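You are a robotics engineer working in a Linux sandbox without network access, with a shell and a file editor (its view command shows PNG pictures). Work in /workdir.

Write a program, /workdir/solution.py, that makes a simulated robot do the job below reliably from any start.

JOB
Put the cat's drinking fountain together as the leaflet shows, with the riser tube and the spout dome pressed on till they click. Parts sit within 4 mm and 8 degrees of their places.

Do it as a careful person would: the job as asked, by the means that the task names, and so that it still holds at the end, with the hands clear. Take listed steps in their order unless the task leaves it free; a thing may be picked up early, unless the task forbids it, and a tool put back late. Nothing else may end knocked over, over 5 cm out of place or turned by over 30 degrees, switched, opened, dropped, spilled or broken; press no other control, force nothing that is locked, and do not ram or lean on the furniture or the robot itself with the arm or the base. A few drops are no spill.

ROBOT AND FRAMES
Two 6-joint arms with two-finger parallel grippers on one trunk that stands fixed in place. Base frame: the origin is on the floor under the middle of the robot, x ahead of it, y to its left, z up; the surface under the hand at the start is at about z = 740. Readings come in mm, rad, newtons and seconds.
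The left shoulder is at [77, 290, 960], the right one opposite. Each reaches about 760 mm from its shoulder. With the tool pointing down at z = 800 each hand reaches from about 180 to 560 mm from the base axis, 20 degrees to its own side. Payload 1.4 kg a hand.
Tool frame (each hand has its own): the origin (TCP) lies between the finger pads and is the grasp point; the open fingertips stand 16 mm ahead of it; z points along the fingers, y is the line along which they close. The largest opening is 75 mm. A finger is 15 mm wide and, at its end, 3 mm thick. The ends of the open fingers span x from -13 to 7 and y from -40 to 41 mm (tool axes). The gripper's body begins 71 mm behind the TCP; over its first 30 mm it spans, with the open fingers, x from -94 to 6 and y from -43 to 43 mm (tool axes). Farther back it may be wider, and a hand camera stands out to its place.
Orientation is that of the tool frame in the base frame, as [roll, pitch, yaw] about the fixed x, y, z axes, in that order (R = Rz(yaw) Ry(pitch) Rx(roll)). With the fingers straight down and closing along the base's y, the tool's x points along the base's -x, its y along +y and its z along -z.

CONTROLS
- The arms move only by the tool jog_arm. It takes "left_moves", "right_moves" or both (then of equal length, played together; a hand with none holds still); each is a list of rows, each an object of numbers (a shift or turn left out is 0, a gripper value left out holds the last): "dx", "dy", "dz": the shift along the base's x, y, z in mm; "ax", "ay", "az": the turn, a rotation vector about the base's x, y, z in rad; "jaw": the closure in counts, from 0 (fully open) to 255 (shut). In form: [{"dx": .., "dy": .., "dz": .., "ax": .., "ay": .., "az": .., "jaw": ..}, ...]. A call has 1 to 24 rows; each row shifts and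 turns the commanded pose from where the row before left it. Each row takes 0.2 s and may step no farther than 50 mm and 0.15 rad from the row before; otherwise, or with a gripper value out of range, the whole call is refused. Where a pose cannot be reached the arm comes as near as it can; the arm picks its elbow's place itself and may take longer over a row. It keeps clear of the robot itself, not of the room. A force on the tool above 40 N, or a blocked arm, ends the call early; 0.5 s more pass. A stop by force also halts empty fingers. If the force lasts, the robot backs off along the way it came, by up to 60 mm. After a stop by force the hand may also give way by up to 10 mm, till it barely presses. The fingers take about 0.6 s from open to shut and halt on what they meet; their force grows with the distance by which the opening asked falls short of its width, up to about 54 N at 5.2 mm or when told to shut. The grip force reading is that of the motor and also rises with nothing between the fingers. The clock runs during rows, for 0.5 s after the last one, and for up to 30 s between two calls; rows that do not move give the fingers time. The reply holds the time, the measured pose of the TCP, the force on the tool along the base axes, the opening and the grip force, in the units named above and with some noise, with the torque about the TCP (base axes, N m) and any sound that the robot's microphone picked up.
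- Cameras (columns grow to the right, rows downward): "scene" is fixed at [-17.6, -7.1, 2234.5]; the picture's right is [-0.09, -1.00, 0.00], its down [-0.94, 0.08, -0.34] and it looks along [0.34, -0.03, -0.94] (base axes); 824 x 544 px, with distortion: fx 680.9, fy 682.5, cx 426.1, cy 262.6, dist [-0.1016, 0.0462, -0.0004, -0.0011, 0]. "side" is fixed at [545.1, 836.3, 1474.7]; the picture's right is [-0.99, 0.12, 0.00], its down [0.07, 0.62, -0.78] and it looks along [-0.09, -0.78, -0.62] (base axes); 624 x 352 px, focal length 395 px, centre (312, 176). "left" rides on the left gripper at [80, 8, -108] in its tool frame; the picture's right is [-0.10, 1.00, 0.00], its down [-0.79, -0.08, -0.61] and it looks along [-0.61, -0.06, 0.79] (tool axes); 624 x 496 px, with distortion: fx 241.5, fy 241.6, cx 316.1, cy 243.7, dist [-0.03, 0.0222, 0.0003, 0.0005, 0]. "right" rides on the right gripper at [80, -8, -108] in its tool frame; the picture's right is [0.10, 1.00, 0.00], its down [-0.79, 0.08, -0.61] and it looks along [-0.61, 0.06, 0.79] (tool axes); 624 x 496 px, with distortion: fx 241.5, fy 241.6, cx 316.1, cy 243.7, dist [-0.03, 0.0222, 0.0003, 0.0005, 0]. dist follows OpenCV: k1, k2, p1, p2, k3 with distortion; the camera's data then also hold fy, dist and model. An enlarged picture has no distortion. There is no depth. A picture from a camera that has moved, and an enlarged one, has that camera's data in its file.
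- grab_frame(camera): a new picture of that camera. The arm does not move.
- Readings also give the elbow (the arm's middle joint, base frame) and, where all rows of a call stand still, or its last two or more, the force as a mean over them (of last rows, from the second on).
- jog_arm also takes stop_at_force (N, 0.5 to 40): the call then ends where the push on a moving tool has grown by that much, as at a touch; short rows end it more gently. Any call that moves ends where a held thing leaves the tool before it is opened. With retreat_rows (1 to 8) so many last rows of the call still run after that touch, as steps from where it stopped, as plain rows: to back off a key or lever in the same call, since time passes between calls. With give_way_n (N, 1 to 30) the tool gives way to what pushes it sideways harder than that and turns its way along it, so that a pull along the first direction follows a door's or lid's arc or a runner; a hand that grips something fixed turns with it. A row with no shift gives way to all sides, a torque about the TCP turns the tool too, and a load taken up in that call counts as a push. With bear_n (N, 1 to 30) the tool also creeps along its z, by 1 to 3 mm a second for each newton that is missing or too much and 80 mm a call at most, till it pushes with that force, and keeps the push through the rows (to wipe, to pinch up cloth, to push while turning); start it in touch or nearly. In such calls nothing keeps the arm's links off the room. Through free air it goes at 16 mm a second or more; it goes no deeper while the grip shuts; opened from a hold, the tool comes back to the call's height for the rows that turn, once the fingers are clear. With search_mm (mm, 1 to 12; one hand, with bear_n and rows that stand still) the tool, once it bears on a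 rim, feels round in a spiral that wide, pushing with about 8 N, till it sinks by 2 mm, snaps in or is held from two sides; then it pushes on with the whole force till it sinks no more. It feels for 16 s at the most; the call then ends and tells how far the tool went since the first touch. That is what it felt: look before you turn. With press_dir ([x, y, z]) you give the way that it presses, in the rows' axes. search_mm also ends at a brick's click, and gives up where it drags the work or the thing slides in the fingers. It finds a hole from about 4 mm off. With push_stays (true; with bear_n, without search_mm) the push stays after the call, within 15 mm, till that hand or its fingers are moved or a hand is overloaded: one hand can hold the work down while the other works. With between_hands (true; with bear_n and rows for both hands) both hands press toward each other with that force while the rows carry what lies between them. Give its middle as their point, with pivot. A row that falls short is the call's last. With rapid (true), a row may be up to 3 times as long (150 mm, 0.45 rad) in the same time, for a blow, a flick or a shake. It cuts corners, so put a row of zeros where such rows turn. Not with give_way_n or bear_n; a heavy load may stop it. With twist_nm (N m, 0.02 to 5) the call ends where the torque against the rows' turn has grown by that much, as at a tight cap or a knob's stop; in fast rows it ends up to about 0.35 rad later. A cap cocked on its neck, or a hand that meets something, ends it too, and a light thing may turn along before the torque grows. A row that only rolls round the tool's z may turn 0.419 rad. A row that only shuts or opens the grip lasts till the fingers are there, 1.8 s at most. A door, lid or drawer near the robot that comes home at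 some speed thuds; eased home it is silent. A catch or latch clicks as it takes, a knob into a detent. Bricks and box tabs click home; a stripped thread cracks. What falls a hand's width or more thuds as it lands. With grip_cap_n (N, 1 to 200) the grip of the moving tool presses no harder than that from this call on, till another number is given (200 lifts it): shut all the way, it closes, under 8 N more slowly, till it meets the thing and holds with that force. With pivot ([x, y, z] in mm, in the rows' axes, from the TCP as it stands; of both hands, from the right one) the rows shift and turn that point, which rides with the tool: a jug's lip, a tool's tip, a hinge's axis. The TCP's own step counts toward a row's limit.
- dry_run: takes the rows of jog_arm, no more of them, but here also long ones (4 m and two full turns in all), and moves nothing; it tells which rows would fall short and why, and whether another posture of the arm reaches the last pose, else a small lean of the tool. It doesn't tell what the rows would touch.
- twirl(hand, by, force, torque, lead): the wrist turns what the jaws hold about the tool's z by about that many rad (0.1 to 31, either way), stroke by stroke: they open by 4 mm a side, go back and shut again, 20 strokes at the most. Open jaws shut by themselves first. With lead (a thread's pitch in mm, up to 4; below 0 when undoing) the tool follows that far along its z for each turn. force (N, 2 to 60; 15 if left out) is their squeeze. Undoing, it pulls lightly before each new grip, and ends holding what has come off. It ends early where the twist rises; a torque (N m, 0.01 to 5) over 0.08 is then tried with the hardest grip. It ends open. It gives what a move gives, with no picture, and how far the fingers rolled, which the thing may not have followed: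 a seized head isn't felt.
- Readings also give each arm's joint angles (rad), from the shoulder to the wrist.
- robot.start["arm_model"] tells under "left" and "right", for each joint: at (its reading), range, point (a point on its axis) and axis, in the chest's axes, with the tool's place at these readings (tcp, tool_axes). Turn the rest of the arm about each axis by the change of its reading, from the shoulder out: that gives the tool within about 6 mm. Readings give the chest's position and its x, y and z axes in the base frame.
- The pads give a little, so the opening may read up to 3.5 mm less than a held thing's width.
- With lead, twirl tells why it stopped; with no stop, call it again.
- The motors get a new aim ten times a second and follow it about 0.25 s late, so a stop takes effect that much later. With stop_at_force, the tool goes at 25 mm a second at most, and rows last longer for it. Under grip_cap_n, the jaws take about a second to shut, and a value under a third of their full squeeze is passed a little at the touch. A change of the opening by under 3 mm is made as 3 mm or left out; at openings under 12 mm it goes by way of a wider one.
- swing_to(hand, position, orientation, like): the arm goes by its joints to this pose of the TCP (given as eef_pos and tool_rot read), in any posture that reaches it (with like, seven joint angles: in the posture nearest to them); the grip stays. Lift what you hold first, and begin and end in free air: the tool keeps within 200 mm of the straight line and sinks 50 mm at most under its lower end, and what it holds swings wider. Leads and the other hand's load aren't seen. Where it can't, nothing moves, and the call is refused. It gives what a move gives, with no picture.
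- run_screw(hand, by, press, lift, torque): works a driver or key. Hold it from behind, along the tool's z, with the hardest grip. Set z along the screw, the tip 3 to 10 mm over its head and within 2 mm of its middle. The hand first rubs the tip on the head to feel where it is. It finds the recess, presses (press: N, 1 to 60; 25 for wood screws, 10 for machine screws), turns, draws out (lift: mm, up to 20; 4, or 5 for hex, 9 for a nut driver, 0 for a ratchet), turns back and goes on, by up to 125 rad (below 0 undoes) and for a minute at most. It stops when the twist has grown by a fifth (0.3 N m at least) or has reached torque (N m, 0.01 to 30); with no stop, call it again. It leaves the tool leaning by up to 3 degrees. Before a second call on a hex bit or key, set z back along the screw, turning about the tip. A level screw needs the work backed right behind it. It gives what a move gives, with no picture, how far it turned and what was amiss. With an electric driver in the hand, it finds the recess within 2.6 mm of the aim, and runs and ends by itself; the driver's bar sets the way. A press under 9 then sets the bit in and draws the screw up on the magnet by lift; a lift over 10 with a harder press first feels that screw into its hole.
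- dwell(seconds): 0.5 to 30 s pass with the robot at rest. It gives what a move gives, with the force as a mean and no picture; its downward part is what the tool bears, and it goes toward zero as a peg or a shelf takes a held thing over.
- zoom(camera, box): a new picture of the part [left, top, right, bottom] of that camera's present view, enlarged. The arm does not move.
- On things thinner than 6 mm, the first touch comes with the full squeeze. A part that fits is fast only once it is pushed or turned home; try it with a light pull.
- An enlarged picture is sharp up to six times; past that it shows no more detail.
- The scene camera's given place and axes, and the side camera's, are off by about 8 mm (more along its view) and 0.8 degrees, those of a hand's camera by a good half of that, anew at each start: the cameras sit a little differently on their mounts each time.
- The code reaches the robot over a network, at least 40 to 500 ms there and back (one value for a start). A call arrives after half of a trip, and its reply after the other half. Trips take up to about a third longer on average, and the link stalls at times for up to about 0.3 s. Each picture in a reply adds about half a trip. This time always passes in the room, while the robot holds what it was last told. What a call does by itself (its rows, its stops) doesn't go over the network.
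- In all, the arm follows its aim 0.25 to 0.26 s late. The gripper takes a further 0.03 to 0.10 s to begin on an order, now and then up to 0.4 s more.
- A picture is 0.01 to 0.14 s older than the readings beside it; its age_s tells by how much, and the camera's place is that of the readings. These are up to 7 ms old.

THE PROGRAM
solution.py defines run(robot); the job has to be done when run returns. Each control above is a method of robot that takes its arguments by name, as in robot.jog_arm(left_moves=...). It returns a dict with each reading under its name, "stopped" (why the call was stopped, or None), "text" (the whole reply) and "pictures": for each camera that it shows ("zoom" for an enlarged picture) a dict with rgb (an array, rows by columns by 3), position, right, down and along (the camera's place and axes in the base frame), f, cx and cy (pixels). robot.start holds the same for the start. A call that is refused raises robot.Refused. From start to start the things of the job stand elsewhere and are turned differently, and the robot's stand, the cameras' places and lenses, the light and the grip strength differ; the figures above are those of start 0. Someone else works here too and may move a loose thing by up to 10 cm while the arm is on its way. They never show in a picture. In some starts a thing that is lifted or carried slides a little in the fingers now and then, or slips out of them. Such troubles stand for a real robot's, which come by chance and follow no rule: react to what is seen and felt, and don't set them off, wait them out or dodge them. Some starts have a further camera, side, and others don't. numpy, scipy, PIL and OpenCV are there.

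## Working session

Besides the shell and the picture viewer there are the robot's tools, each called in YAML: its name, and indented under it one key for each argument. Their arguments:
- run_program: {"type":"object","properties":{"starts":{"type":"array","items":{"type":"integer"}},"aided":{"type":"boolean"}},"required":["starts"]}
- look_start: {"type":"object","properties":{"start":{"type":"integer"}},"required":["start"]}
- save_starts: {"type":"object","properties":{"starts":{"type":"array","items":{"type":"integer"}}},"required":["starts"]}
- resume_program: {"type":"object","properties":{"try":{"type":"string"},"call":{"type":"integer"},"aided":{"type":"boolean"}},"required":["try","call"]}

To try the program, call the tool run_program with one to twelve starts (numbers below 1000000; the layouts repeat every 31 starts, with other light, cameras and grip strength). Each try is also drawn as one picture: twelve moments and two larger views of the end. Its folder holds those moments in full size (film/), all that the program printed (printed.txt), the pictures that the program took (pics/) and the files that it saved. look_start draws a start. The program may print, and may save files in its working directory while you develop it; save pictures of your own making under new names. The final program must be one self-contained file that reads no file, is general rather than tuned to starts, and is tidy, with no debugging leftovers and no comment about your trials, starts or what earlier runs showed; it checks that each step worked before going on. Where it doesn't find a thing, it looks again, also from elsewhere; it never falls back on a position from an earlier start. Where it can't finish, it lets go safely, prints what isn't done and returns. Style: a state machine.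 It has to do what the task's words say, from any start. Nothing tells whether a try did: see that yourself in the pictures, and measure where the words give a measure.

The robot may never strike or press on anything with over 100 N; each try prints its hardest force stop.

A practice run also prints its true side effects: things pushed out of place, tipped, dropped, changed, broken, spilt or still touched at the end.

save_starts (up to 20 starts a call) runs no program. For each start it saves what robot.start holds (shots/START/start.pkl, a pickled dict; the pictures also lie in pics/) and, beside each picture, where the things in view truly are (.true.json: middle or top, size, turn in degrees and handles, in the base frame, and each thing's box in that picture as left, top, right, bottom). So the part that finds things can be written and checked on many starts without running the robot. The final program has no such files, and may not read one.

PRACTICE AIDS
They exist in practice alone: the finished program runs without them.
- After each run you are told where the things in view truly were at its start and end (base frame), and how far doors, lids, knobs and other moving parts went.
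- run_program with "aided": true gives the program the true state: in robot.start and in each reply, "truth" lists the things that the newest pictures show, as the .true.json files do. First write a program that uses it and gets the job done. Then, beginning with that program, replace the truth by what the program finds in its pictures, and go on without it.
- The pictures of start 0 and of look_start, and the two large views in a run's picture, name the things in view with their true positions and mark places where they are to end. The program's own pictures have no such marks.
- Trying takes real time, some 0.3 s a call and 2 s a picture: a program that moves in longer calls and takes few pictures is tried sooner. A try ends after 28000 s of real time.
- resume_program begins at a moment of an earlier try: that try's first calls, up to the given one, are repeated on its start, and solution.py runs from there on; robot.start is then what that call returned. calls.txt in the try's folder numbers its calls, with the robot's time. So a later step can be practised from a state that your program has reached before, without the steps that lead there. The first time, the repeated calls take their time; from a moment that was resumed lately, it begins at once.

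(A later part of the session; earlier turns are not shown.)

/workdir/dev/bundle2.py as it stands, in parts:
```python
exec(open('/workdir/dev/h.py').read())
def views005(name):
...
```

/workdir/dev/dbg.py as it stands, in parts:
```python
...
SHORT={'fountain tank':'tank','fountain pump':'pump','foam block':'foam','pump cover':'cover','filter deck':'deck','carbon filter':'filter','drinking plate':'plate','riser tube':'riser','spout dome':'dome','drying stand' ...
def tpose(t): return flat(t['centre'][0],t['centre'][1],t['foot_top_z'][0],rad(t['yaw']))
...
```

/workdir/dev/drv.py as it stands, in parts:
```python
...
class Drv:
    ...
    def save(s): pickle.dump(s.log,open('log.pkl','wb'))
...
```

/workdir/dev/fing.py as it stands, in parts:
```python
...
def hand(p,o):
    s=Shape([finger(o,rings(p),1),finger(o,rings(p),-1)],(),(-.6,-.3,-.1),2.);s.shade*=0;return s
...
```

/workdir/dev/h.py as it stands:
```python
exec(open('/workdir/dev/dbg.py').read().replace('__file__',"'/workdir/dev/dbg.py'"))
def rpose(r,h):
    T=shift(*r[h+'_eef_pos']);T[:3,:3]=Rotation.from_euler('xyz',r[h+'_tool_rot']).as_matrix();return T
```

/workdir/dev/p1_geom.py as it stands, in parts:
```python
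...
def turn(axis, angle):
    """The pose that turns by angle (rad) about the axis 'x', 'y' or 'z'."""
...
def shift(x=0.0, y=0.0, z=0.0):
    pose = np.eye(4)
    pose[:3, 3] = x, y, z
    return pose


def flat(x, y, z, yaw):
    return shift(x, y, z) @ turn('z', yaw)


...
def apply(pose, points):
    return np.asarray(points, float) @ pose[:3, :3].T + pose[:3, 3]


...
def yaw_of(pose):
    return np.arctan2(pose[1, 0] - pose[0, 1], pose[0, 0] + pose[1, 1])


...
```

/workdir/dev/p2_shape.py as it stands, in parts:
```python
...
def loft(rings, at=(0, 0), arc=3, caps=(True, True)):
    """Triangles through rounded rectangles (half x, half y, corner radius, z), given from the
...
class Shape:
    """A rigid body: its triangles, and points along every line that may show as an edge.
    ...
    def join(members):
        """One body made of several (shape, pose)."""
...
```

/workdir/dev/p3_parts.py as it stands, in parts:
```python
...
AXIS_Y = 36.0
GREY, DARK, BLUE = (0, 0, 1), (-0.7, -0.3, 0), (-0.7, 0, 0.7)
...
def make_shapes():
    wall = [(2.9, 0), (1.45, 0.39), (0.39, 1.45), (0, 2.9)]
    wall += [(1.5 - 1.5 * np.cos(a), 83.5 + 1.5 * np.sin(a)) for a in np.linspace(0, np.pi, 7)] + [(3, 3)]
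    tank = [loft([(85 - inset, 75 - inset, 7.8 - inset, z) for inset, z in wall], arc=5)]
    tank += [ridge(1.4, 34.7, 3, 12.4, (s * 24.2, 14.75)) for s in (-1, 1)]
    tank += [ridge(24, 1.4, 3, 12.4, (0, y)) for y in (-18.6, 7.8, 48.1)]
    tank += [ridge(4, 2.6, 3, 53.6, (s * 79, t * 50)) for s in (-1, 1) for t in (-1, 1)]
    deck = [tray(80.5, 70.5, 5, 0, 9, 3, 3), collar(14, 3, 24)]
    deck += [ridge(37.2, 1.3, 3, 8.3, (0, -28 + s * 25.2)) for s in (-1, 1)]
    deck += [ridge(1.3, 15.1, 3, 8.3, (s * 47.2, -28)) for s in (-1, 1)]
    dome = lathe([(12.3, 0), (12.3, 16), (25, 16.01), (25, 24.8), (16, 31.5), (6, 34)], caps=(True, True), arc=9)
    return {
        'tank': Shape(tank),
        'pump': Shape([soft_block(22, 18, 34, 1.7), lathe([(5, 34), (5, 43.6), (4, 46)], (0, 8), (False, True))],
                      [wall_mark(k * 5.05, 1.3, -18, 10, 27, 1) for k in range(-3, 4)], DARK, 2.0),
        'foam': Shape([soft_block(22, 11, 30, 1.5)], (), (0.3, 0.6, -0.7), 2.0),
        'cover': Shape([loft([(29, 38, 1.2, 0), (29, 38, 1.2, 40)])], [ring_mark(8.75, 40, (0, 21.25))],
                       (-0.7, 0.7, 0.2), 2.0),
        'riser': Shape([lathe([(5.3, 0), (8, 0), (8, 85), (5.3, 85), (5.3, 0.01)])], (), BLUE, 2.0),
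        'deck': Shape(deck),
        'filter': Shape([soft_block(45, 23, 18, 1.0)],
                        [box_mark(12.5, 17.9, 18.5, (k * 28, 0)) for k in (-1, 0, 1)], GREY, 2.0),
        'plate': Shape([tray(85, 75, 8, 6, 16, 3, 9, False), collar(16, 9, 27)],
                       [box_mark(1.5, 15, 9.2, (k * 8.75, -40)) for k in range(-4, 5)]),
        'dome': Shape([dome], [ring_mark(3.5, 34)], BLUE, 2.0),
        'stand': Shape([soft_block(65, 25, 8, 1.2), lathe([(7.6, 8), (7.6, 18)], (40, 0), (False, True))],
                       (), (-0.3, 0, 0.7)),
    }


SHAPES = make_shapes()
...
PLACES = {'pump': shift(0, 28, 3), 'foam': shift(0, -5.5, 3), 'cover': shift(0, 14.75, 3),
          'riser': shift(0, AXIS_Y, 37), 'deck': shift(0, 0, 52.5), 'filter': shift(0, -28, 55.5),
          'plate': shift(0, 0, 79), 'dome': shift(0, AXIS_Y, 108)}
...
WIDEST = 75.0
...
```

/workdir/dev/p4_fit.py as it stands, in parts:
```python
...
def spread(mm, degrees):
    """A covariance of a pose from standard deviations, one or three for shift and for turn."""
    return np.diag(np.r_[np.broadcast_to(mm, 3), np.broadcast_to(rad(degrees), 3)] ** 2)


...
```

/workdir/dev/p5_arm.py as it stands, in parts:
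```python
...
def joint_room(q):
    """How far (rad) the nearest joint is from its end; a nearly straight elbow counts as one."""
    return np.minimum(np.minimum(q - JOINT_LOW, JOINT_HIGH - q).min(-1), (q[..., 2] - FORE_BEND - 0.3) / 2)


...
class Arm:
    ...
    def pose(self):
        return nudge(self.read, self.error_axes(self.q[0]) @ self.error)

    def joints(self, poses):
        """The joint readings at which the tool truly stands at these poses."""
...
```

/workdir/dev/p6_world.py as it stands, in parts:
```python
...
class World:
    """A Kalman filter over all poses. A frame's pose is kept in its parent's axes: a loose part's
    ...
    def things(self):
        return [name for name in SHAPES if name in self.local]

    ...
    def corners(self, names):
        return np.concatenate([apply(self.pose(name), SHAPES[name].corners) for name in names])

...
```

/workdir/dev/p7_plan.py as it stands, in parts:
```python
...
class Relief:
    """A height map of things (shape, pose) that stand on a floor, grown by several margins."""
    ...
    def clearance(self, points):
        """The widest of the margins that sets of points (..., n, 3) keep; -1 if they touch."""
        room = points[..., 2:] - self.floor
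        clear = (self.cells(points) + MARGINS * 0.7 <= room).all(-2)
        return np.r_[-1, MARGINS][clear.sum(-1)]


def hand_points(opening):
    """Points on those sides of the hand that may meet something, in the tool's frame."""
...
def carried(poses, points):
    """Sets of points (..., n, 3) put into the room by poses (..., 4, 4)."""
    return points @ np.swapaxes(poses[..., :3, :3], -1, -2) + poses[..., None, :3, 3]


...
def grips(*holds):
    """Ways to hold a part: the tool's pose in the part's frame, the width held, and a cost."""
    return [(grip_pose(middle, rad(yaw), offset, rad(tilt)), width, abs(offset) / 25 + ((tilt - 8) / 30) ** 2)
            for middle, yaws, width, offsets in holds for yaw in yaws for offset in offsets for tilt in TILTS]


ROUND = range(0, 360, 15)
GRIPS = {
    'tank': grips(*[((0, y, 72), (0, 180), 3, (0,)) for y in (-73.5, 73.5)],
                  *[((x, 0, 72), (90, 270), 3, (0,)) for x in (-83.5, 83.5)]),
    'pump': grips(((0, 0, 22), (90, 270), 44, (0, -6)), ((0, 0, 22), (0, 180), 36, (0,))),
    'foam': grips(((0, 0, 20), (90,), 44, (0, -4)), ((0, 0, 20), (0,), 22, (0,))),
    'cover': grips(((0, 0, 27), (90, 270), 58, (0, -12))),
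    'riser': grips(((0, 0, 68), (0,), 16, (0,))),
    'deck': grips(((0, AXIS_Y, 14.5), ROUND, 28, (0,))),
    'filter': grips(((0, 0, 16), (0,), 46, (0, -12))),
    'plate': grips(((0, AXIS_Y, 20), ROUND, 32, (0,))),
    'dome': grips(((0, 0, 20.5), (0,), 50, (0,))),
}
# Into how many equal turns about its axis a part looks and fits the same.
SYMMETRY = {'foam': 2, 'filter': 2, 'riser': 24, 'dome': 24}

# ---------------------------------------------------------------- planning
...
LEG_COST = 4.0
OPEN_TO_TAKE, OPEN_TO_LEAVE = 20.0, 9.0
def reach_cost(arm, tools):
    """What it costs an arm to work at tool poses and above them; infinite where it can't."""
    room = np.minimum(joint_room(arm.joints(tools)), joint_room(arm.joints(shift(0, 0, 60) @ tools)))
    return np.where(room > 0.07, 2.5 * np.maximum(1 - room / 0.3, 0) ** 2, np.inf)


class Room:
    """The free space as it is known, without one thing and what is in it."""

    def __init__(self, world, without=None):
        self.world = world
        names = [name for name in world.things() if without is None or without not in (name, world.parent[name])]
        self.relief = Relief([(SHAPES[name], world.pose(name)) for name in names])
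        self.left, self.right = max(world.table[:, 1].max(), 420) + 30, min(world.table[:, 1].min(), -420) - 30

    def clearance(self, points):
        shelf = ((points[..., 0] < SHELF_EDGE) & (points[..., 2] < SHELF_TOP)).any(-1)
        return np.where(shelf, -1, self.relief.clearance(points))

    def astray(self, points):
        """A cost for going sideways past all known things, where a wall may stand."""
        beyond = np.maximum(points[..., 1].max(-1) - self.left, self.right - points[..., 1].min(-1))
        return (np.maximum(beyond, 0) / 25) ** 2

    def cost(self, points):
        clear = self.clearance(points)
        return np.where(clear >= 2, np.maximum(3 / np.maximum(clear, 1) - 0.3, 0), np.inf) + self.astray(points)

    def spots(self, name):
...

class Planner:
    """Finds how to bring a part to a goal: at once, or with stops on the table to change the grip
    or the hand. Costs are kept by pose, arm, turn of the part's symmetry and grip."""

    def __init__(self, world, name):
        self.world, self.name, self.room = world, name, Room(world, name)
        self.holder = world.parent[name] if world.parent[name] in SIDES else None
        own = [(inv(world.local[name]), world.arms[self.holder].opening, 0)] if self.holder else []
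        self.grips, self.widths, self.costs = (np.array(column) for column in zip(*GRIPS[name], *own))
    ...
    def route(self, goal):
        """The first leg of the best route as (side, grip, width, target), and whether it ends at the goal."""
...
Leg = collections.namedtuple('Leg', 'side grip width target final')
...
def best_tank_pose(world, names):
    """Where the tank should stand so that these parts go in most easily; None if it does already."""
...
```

```bash
cd /workdir; cat > dev/off.py <<'E'
"""Offline world from a saved start with the true places."""
exec(open('/workdir/dev/h.py').read())
import time
class Fake:
    class Refused(Exception): pass
    def __init__(s,n): s.start=pickle.load(open(f'/workdir/shots/{n}/start.pkl','rb'))
def truth(n):
    T={}
    for f in glob.glob(f'/workdir/shots/{n}/pics/*.true.json'):
        for t in json.load(open(f))['things']: T[SHORT[t['name']]]=t
    return T
def world_of(n):
    w=World(Fake(n));T=truth(n)
    for k,t in T.items():
        if k in SHAPES: w.put(k,None,tpose(t),spread(1,1))
    if 'leaflet' not in T and 'leaflet' in SHAPES:
        c=w.corners(['tank']);w.put('leaflet',None,flat(c[:,0].max()+130,T['tank']['centre'][1],740,-np.pi/2),spread(1,1))
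    w.table=w.corners(w.things())[:,:2]
    return w
E
cat > /tmp/t1.py <<'E'
exec(open('/workdir/dev/off.py').read())
for n in map(int,sys.argv[1:]):
    w=world_of(n);t0=time.time()
    P=best_tank_pose(w,list(PLACES))
    d=lambda T:'(%.0f,%.0f|%.0f)'%(T[0,3],T[1,3],deg(yaw_of(T)))
    print(n,'tank',d(w.pose('tank')),'->',None if P is None else d(P),'%.1fs'%(time.time()-t0))
    for name in (['tank'] if P is not None else [])+list(PLACES):
        out=[];t0=time.time()
        for k in range(4):
            goal=P if name=='tank' else w.pose('tank')@PLACES[name]
            leg=Planner(w,name).route(goal)
            if leg is None: out.append('NONE');break
            a=w.arms[leg.side];T0=w.pose(name)@leg.grip;T1=leg.target@leg.grip
            out.append('%s w%d tilt%.0f room %.2f %.2f'%(leg.side[0],leg.width,deg(np.arccos(-T0[2,2])),joint_room(a.joints(T0)),joint_room(a.joints(T1)))+('' if leg.final else ' via '+d(leg.target)))
            w.put(name,None,leg.target,spread(1,1))
            if leg.final: break
        if name!='tank': w.put(name,'tank',PLACES[name],spread(1,1))
        print('   %-7s'%name,' ; '.join(out),'%.1fs'%(time.time()-t0))
E
OMP_NUM_THREADS=1 python /tmp/t1.py 18 0 1
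```

```text
18 tank (418,46|-6) -> (300,-75|-105) 1.2s
   tank    r w3 tilt12 room 0.43 0.56 0.0s
   pump    r w44 tilt12 room 0.45 0.75 0.0s
   foam    l w44 tilt12 room 0.72 0.48 0.1s
   cover   l w58 tilt12 room 0.44 0.43 0.1s
   riser   r w16 tilt12 room 0.39 0.35 0.1s
   deck    l w28 tilt12 room 0.61 0.34 0.1s
   filter  l w46 tilt0 room 0.57 0.37 0.0s
   plate   r w32 tilt12 room 0.54 0.68 0.1s
   dome    r w50 tilt0 room 0.47 0.46 0.1s
0 tank (571,75|-133) -> (525,100|-105) 3.3s
   tank    l w3 tilt0 room 0.18 0.42 0.1s
   pump    r w44 tilt0 room 0.34 0.46 via (425,-50|-150) ; l w44 tilt24 room 0.44 0.34 0.5s
   foam    l w44 tilt24 room 0.34 0.47 0.0s
   cover   l w58 tilt36 room 0.20 0.31 via (400,-25|135) ; l w58 tilt24 room 0.33 0.39 0.4s
   riser   l w16 tilt48 room 0.31 0.39 0.1s
   deck    l w28 tilt24 room 0.34 0.28 0.1s
   filter  l w46 tilt24 room 0.78 0.31 0.0s
   plate   r w32 tilt48 room 0.19 0.29 0.1s
   dome    l w50 tilt36 room 0.33 0.40 0.1s
1 tank (556,135|-83) -> (525,125|-105) 0.8s
   tank    l w3 tilt12 room 0.38 0.48 0.0s
   pump    l w44 tilt24 room 0.79 0.40 0.0s
   foam    l w44 tilt36 room 0.39 0.66 0.0s
   cover   l w58 tilt48 room 0.30 0.71 0.0s
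   riser   l w16 tilt36 room 0.24 0.38 0.0s
   deck    l w28 tilt12 room 0.41 0.56 via (450,375|-135) ; l w28 tilt24 room 0.64 0.32 2.4s
   filter  l w46 tilt12 room 0.81 0.32 0.0s
   plate   r w32 tilt24 room 0.33 0.35 via (400,-50|-105) ; l w32 tilt24 room 0.37 0.29 1.0s
   dome    r w50 tilt48 room 0.46 0.19 0.1s
```

```bash
cd /workdir; (OMP_NUM_THREADS=1 python /tmp/t1.py 2 3 4 5 6 7 8 9 10 > /tmp/a.txt &  OMP_NUM_THREADS=1 python /tmp/t1.py 11 12 13 14 15 16 17 19 > /tmp/b.txt; wait); cat /tmp/a.txt /tmp/b.txt | grep -E "^[0-9]|via|NONE|tilt48|tilt36" | cut -c1-150
```

```text
2 tank (476,165|134) -> (475,75|-30) 3.0s
   cover   NONE 0.5s
   deck    l w28 tilt36 room 0.30 0.43 0.1s
   plate   r w32 tilt48 room 0.33 0.27 0.1s
   dome    r w50 tilt48 room 0.40 0.42 0.1s
3 tank (473,61|55) -> (350,-50|-45) 2.0s
4 tank (469,126|-179) -> None 0.8s
   pump    l w44 tilt48 room 0.30 0.59 0.1s
   foam    NONE 0.3s
   plate   r w32 tilt48 room 0.32 0.33 via (575,-50|105) ; l w32 tilt36 room 0.28 0.62 via (500,400|-165) ; l w32 tilt12 room 0.42 0.34 1.2s
   dome    NONE 0.2s
5 tank (592,33|85) -> (550,50|-90) 2.7s
   tank    l w3 tilt48 room 0.24 0.39 via (550,25|-15) ; l w3 tilt36 room 0.29 0.46 0.6s
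   pump    l w44 tilt36 room 0.79 0.34 0.1s
   foam    l w44 tilt48 room 0.65 0.58 0.1s
   cover   r w58 tilt48 room 0.61 0.33 0.1s
   riser   r w16 tilt48 room 0.44 0.31 0.1s
   deck    l w28 tilt36 room 0.40 0.29 0.1s
   filter  l w46 tilt36 room 0.25 0.29 0.1s
   plate   NONE 0.8s
   dome    l w50 tilt36 room 0.38 0.27 0.1s
6 tank (408,69|176) -> (400,-25|135) 4.0s
7 tank (516,81|-107) -> (500,50|180) 1.6s
   foam    r w44 tilt36 room 0.64 0.23 0.0s
   riser   r w16 tilt36 room 0.36 0.43 0.1s
   plate   r w32 tilt48 room 0.24 0.23 0.1s
   dome    r w50 tilt36 room 0.83 0.41 0.1s
8 tank (424,-28|-100) -> (375,25|135) 1.2s
9 tank (465,95|-31) -> (325,0|-45) 1.4s
   foam    l w22 tilt0 room 0.44 0.54 via (350,275|-90) ; l w44 tilt12 room 0.75 0.42 0.3s
10 tank (485,60|171) -> (425,-25|150) 1.8s
11 tank (480,-133|9) -> (375,-100|-150) 1.4s
   pump    r w36 tilt12 room 0.23 0.60 via (450,-225|120) ; r w44 tilt12 room 0.62 0.46 0.5s
12 tank (489,59|-153) -> None 2.0s
   plate   r w32 tilt48 room 0.71 0.33 0.1s
   dome    r w50 tilt36 room 0.55 0.39 0.1s
13 tank (521,-35|11) -> (450,0|-45) 3.2s
   cover   l w58 tilt36 room 0.29 0.28 0.1s
   dome    r w50 tilt36 room 0.55 0.44 0.1s
14 tank (483,32|60) -> (450,0|-15) 3.7s
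   pump    r w36 tilt24 room 0.64 0.46 via (325,125|75) ; l w44 tilt12 room 0.82 0.31 0.5s
   deck    l w28 tilt36 room 0.21 0.43 via (600,300|30) ; l w28 tilt0 room 0.10 0.25 0.7s
   plate   r w32 tilt48 room 0.30 0.33 0.1s
15 tank (506,-109|-164) -> (450,-100|180) 2.4s
   pump    NONE 0.4s
   foam    r w22 tilt0 room 0.23 0.42 via (500,-300|-105) ; r w44 tilt12 room 0.49 0.47 0.4s
   cover   l w58 tilt36 room 0.63 0.27 0.0s
   deck    l w28 tilt36 room 0.34 0.31 0.1s
   filter  l w46 tilt36 room 0.82 0.37 0.0s
16 tank (479,51|173) -> (450,25|120) 1.1s
   deck    l w28 tilt36 room 0.31 0.41 via (525,400|165) ; l w28 tilt12 room 0.35 0.34 1.9s
17 tank (582,53|1) -> (525,0|0) 1.0s
   foam    r w44 tilt36 room 0.74 0.25 0.0s
   cover   l w58 tilt36 room 0.69 0.26 0.0s
   riser   r w16 tilt36 room 0.48 0.34 0.1s
   deck    l w28 tilt36 room 0.55 0.27 0.1s
   filter  l w46 tilt36 room 0.33 0.29 0.0s
   plate   r w32 tilt36 room 0.59 0.30 0.1s
   dome    l w50 tilt36 room 0.27 0.40 0.1s
19 tank (459,16|4) -> (425,0|-75) 1.1s
```

```bash
cd /workdir; python - <<'E'
from PIL import Image
import glob
fs=[f for f in ['shots/3/pics/000_scene.png','shots/9/pics/000_scene.png','shots/3/pics/000_side.png','shots/9/pics/000_side.png','shots/0/pics/000_side.png','shots/18/pics/000_side.png'] if glob.glob(f)]
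print(fs)
W=Image.new('RGB',(1648,544+704))
x=0
for f in fs[:2]: W.paste(Image.open(f),(x,0));x+=824
for k,f in enumerate(fs[2:]): W.paste(Image.open(f),((k%2)*624,544+352*(k//2)))
W.save('/tmp/m.png')
E
```

```text
['shots/3/pics/000_scene.png', 'shots/9/pics/000_scene.png', 'shots/3/pics/000_side.png', 'shots/9/pics/000_side.png', 'shots/0/pics/000_side.png', 'shots/18/pics/000_side.png']
```

View /tmp/m.png

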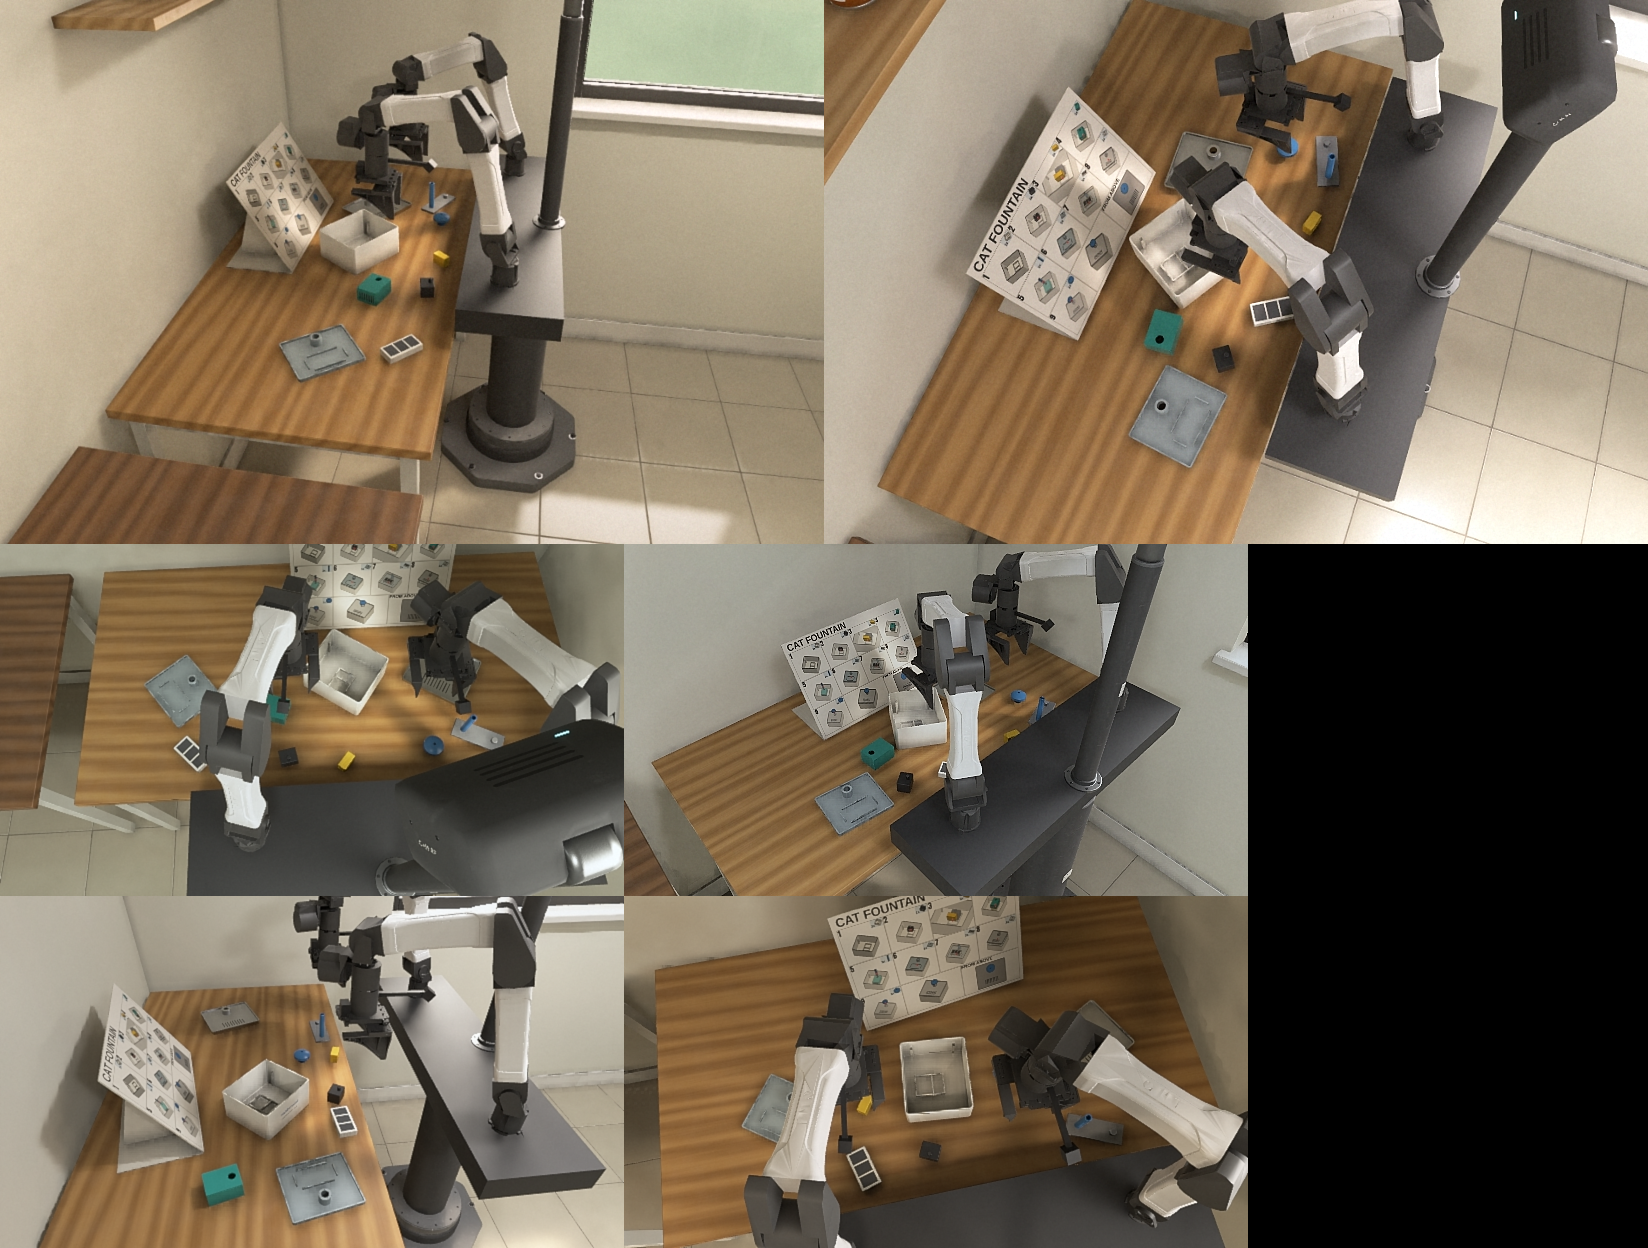

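```bash
cd /workdir; python - <<'E'
import re
p='dev/p3_parts.py';s=open(p).read()
s=s.replace("""    return {
        'tank': Shape(tank),""","""    board = loft([(210, 1, 0, z) for z in np.linspace(0, 300, 16)], arc=1)
    return {
        'tank': Shape(tank),""")
s=s.replace("""                       (), (-0.3, 0, 0.7)),
    }""","""                       (), (-0.3, 0, 0.7)),
        'leaflet': Shape([apply(shift(0, -95.5) @ turn('x', rad(-28)), board)], (), GREY, 6.0),
    }""")
s=s.replace("'deck': shift(0, 0, 52.5), 'filter': shift(0, -28, 55.5)","'deck': shift(0, 0, 54), 'filter': shift(0, -28, 57)")
open(p,'w').write(s)

p='dev/p7_plan.py';s=open(p).read()
a=s.index("ROUND = range");b=s.index("# Into how many")
s=s[:a]+'''ROUND = range(0, 360, 15)
GRIPS = {
    'tank': grips(*[((0, y, 72), (0, 180), 3, (0,)) for y in (-73.5, 73.5)],
                  *[((x, 0, 72), (90, 270), 3, (0,)) for x in (-83.5, 83.5)]),
    'pump': grips(((0, 0, 22), (90, 270), 44, (0, -6)), ((0, 0, 22), (0, 180), 36, (0, -10))),
    'foam': grips(((0, 0, 20), (90,), 44, (0, -4)), ((0, 0, 20), (0,), 22, (0, -12))),
    'cover': grips(((0, 0, 27), (90, 270), 58, (0, -12, -24))),
    'riser': grips(((0, 0, 68), (0,), 16, (0,))),
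    'deck': grips(((0, AXIS_Y, 14.5), ROUND, 28, (0,))),
    'filter': grips(((0, 0, 16), (0,), 46, (0, -12, -28))),
    'plate': grips(((0, AXIS_Y, 20), ROUND, 32, (0,))),
    'dome': grips(((0, 0, 20.5), (0,), 50, (0,))),
}
# A block may be taken askew by these angles: the closing fingers square it.
TWISTS = dict.fromkeys(('pump', 'foam', 'cover', 'filter'), rad([0, -9, 9, -18, 18]))
'''+s[b:]
s=s.replace('''    """The free space as it is known, without one thing and what is in it."""

    def __init__(self, world, without=None):
        self.world = world
        names = [name for name in world.things() if without is None or without not in (name, world.parent[name])]
''','''    """The free space as it is known, without some things and what is in them."""

    def __init__(self, world, without=()):
        self.world = world
        names = [name for name in world.things() if name not in without and world.parent[name] not in without]
''')
s=s.replace('''        clear = self.clearance(points)
        return np.where(clear >= 2, np.maximum(3 / np.maximum(clear, 1) - 0.3, 0), np.inf) + self.astray(points)
''','''        return crowding(self.clearance(points)) + self.astray(points)
''')
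s=s.replace('''class Room:''','''def crowding(clearance):
    return np.where(clearance >= 2, np.maximum(3 / np.maximum(clearance, 1) - 0.3, 0), np.inf)


def tank_relief(names):
    """The tank with these parts in their places, in its own frame."""
    members = [(SHAPES['tank'], np.eye(4))] + [(SHAPES[name], PLACES[name]) for name in names]
    return Relief(members, 0, (-250, -250), (500, 500))


class Room:''')
a=s.index("class Planner:")
s=s[:a]+'''Leg = collections.namedtuple('Leg', 'side take grip width target final')


class Planner:
    """Finds how to bring a part to a goal: at once, or with stops on the table to change the grip
    or the hand. Costs are kept by pose, arm, turn of the part's symmetry and grip."""

    def __init__(self, world, name, without=()):
        self.world, self.name, self.room = world, name, Room(world, (name, *without))
        self.holder = world.parent[name] if world.parent[name] in SIDES else None
        own = [(inv(world.local[name]), world.arms[self.holder].opening, 0)] if self.holder else []
        self.grips, self.widths, self.costs = (np.array(column) for column in zip(*GRIPS[name], *own))
        count = SYMMETRY.get(name, 1)
        self.turns = np.array([turn('z', 2 * np.pi * k / count) for k in range(count)])
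        self.tools = self.turns[:, None] @ self.grips
        self.twists = TWISTS.get(name, np.zeros(1))

    def hands(self, spare):
        points = {width: hand_points(min(width + spare, WIDEST)) for width in set(self.widths)}
        return np.array([points[width] for width in self.widths])

    def rough(self, poses, wanted=True):
        """Costs of reach alone."""
        wanted = np.broadcast_to(wanted, self.tools.shape[:2])
        costs = np.full((len(poses), 2, *wanted.shape), np.inf)
        for k, arm in enumerate(self.world.arms.values()):
            costs[:, k, wanted] = reach_cost(arm, poses[:, None] @ self.tools[wanted])
        return costs + self.costs / 2

    def exact(self, pose, spare=OPEN_TO_TAKE):
        return self.rough(pose[None])[0] + self.room.cost(carried(pose @ self.tools, self.hands(spare)))

    def taking(self):
        """The poses as which the part may be taken, one for each twist, and their costs."""
        poses = np.array([self.world.pose(self.name) @ turn('z', twist) for twist in self.twists])
        return poses, np.array([self.exact(pose) + 15 * twist ** 2 for pose, twist in zip(poses, self.twists)])

    def view_cost(self):
        """A tray hides the tank from the camera unless the camera is on the collar's side."""
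        if self.name not in ('deck', 'plate'):
            return 0.0
        aside = np.abs(np.arctan2(self.tools[..., 1, 1], -self.tools[..., 0, 1]))
        return np.where(aside < rad(62), 2.0 * aside ** 2, np.inf)

    def fitting(self):
        """Costs of the grips inside the tank, wherever that stands."""
        relief = tank_relief(list(PLACES)[:list(PLACES).index(self.name)])
        points = carried(PLACES[self.name] @ self.tools, self.hands(OPEN_TO_LEAVE))
        return crowding(relief.clearance(points)) + self.view_cost()

    def route(self, goal):
        """The first leg of the best route; None if there is no route."""
        takes = self.taking()[1]
        if self.holder:
            takes[:] = np.inf
            takes[0, SIDES.index(self.holder), 0, -1] = 0
        poses = np.array([self.world.pose(self.name), goal])
        costs = np.array([takes.min(0), self.exact(goal, OPEN_TO_LEAVE) + self.view_cost()])
        if costs.min(2).sum(0).min() > LEG_COST + 1:
            spots = thinned(self.room.spots(self.name), 700)
            poses, costs = np.concatenate([poses, spots]), np.concatenate([costs, self.rough(spots)])
        checked = {0, 1}
        while True:
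            legs = cheapest(costs.min(2))
            unchecked = {node for node, _, _ in legs} - checked
            if not unchecked:
                break
            for node in unchecked:
                costs[node] = self.exact(poses[node])
            checked |= unchecked
        if not legs:
            return None
        node, arm, grip = legs[0]
        first, last = (costs[k, arm, :, grip].argmin() for k in (0, node))
        twist, held = self.twists[takes[:, arm, first, grip].argmin()], self.tools[first, grip]
        target = poses[node] @ self.turns[last] @ inv(self.turns[first])
        return Leg(SIDES[arm], turn('z', twist) @ held, held, self.widths[grip], target, node == 1)


def thinned(poses, most):
    return poses[np.random.default_rng(0).permutation(len(poses))[:most]]


def cheapest(costs):
    """Legs (pose, arm, grip) from pose 0 to pose 1, given each pose's cost with each arm and grip."""
    to_go = np.full(len(costs), np.inf)
    to_go[1] = 0
    stages = [to_go]
    for _ in range(2):
        held = (costs + to_go[:, None, None]).min(0)
        to_go = np.minimum(to_go, (costs + held).min((1, 2)) + LEG_COST)
        to_go[0] = np.inf
        stages.append(to_go)
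    legs, node = [], 0
    for to_go in stages[::-1]:
        total = costs[node] + costs + to_go[:, None, None]
        if node != 1 and np.isfinite(total.min()):
            legs.append(np.unravel_index(total.argmin(), total.shape))
            node = legs[-1][0]
    return legs


def trip_cost(take, fit):
    """The likely cost of bringing a part in, from the costs (..., arm, grip) at its two ends."""
    same_hand = (take.min(-1) + fit.min(-1)).min(-1) + LEG_COST + 1
    other_hand = np.minimum(take.min((-2, -1)), 40) + np.minimum(fit.min((-2, -1)), 40) + 2.5 * LEG_COST
    return np.minimum(np.minimum((take + fit).min((-2, -1)), same_hand), other_hand)


def best_tank_pose(world, names):
    """Where the tank should stand so that these parts go in most easily; None if it does already."""
    mover, tank = Planner(world, 'tank'), tank_relief(['riser'])
    poses = np.concatenate([[world.pose('tank')], thinned(mover.room.spots('tank'), 1200)])
    take = mover.exact(poses[0])
    moving = np.minimum((take + mover.rough(poses)).min((1, 2, 3)), take.min() + LEG_COST + 2) + LEG_COST
    moving[0] = 0
    parts, bound = [], moving.copy()
    for k, name in enumerate(names):
        planner = Planner(world, name, ('tank', *names[:k]))
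        (starts, take), inside = planner.taking(), planner.fitting()
        fit = (planner.rough(poses @ PLACES[name], np.isfinite(inside)) + inside).min(2)
        usable = np.isfinite(take).any(1)
        hands = carried(starts[:, None, None] @ planner.tools, planner.hands(OPEN_TO_TAKE))[usable]
        parts.append((take, usable, hands, fit))
        bound += trip_cost(take.min((0, 2)), fit)
    best = (np.inf, 0)
    for k in [0, *np.argsort(bound)[:150]]:
        if bound[k] < best[0]:
            total = moving[k]
            for take, usable, hands, fit in parts:
                hindrance = np.zeros(usable.shape)
                hindrance[usable] = crowding(tank.clearance(apply(inv(poses[k]), hands)))
                total += trip_cost((take + hindrance[:, None]).min((0, 2)), fit[k])
            best = min(best, (total, k))
    return poses[best[1]] if best[1] else None

'''
open(p,'w').write(s)
E
sed -i 's/T0=w.pose(name)@leg.grip/T0=w.pose(name)@leg.take/' /tmp/t1.py
(OMP_NUM_THREADS=1 python /tmp/t1.py 0 1 2 3 4 5 6 7 8 9 > /tmp/a.txt 2>&1 &  OMP_NUM_THREADS=1 python /tmp/t1.py 10 11 12 13 14 15 16 17 18 19 > /tmp/b.txt 2>&1; wait); cat /tmp/a.txt /tmp/b.txt | grep -E "^[0-9]|via|NONE|Err" | cut -c1-150
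```

```text
0 tank (571,75|-133) -> (525,0|-105) 5.4s
   cover   l w58 tilt36 room 0.20 0.25 via (525,175|165) ; l w58 tilt36 room 0.25 0.39 0.9s
1 tank (556,135|-83) -> (525,125|-105) 2.6s
   deck    l w28 tilt12 room 0.41 0.68 via (425,325|-165) ; l w28 tilt24 room 0.69 0.32 4.5s
   plate   r w32 tilt24 room 0.33 0.35 via (400,-50|-105) ; l w32 tilt24 room 0.37 0.29 1.0s
2 tank (476,165|134) -> (475,75|-15) 1.2s
   cover   NONE 0.3s
3 tank (473,61|55) -> (375,-25|-30) 4.2s
4 tank (469,126|-179) -> None 1.1s
   pump    NONE 0.5s
   foam    NONE 0.3s
   plate   NONE 0.3s
   dome    NONE 0.1s
5 tank (592,33|85) -> (550,25|-90) 2.2s
   tank    l w3 tilt48 room 0.24 0.39 via (550,25|-15) ; l w3 tilt36 room 0.29 0.43 0.4s
   plate   NONE 0.8s
6 tank (408,69|176) -> (375,50|165) 1.7s
7 tank (516,81|-107) -> (500,50|180) 1.1s
8 tank (424,-28|-100) -> (375,25|135) 1.1s
9 tank (465,95|-31) -> (350,25|-45) 2.1s
10 tank (485,60|171) -> (425,-25|150) 2.6s
11 tank (480,-133|9) -> (350,-125|180) 2.6s
12 tank (489,59|-153) -> None 2.0s
13 tank (521,-35|11) -> (450,0|-45) 2.1s
14 tank (483,32|60) -> (450,75|-75) 1.7s
   deck    NONE 0.3s
15 tank (506,-109|-164) -> (450,-125|180) 1.7s
   pump    NONE 0.5s
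16 tank (479,51|173) -> (450,25|120) 1.1s
   deck    l w28 tilt36 room 0.31 0.50 via (475,300|0) ; l w28 tilt12 room 0.32 0.34 2.0s
17 tank (582,53|1) -> (525,0|0) 1.5s
18 tank (418,46|-6) -> (275,-100|-90) 1.5s
19 tank (459,16|4) -> (425,-25|-90) 1.3s
```

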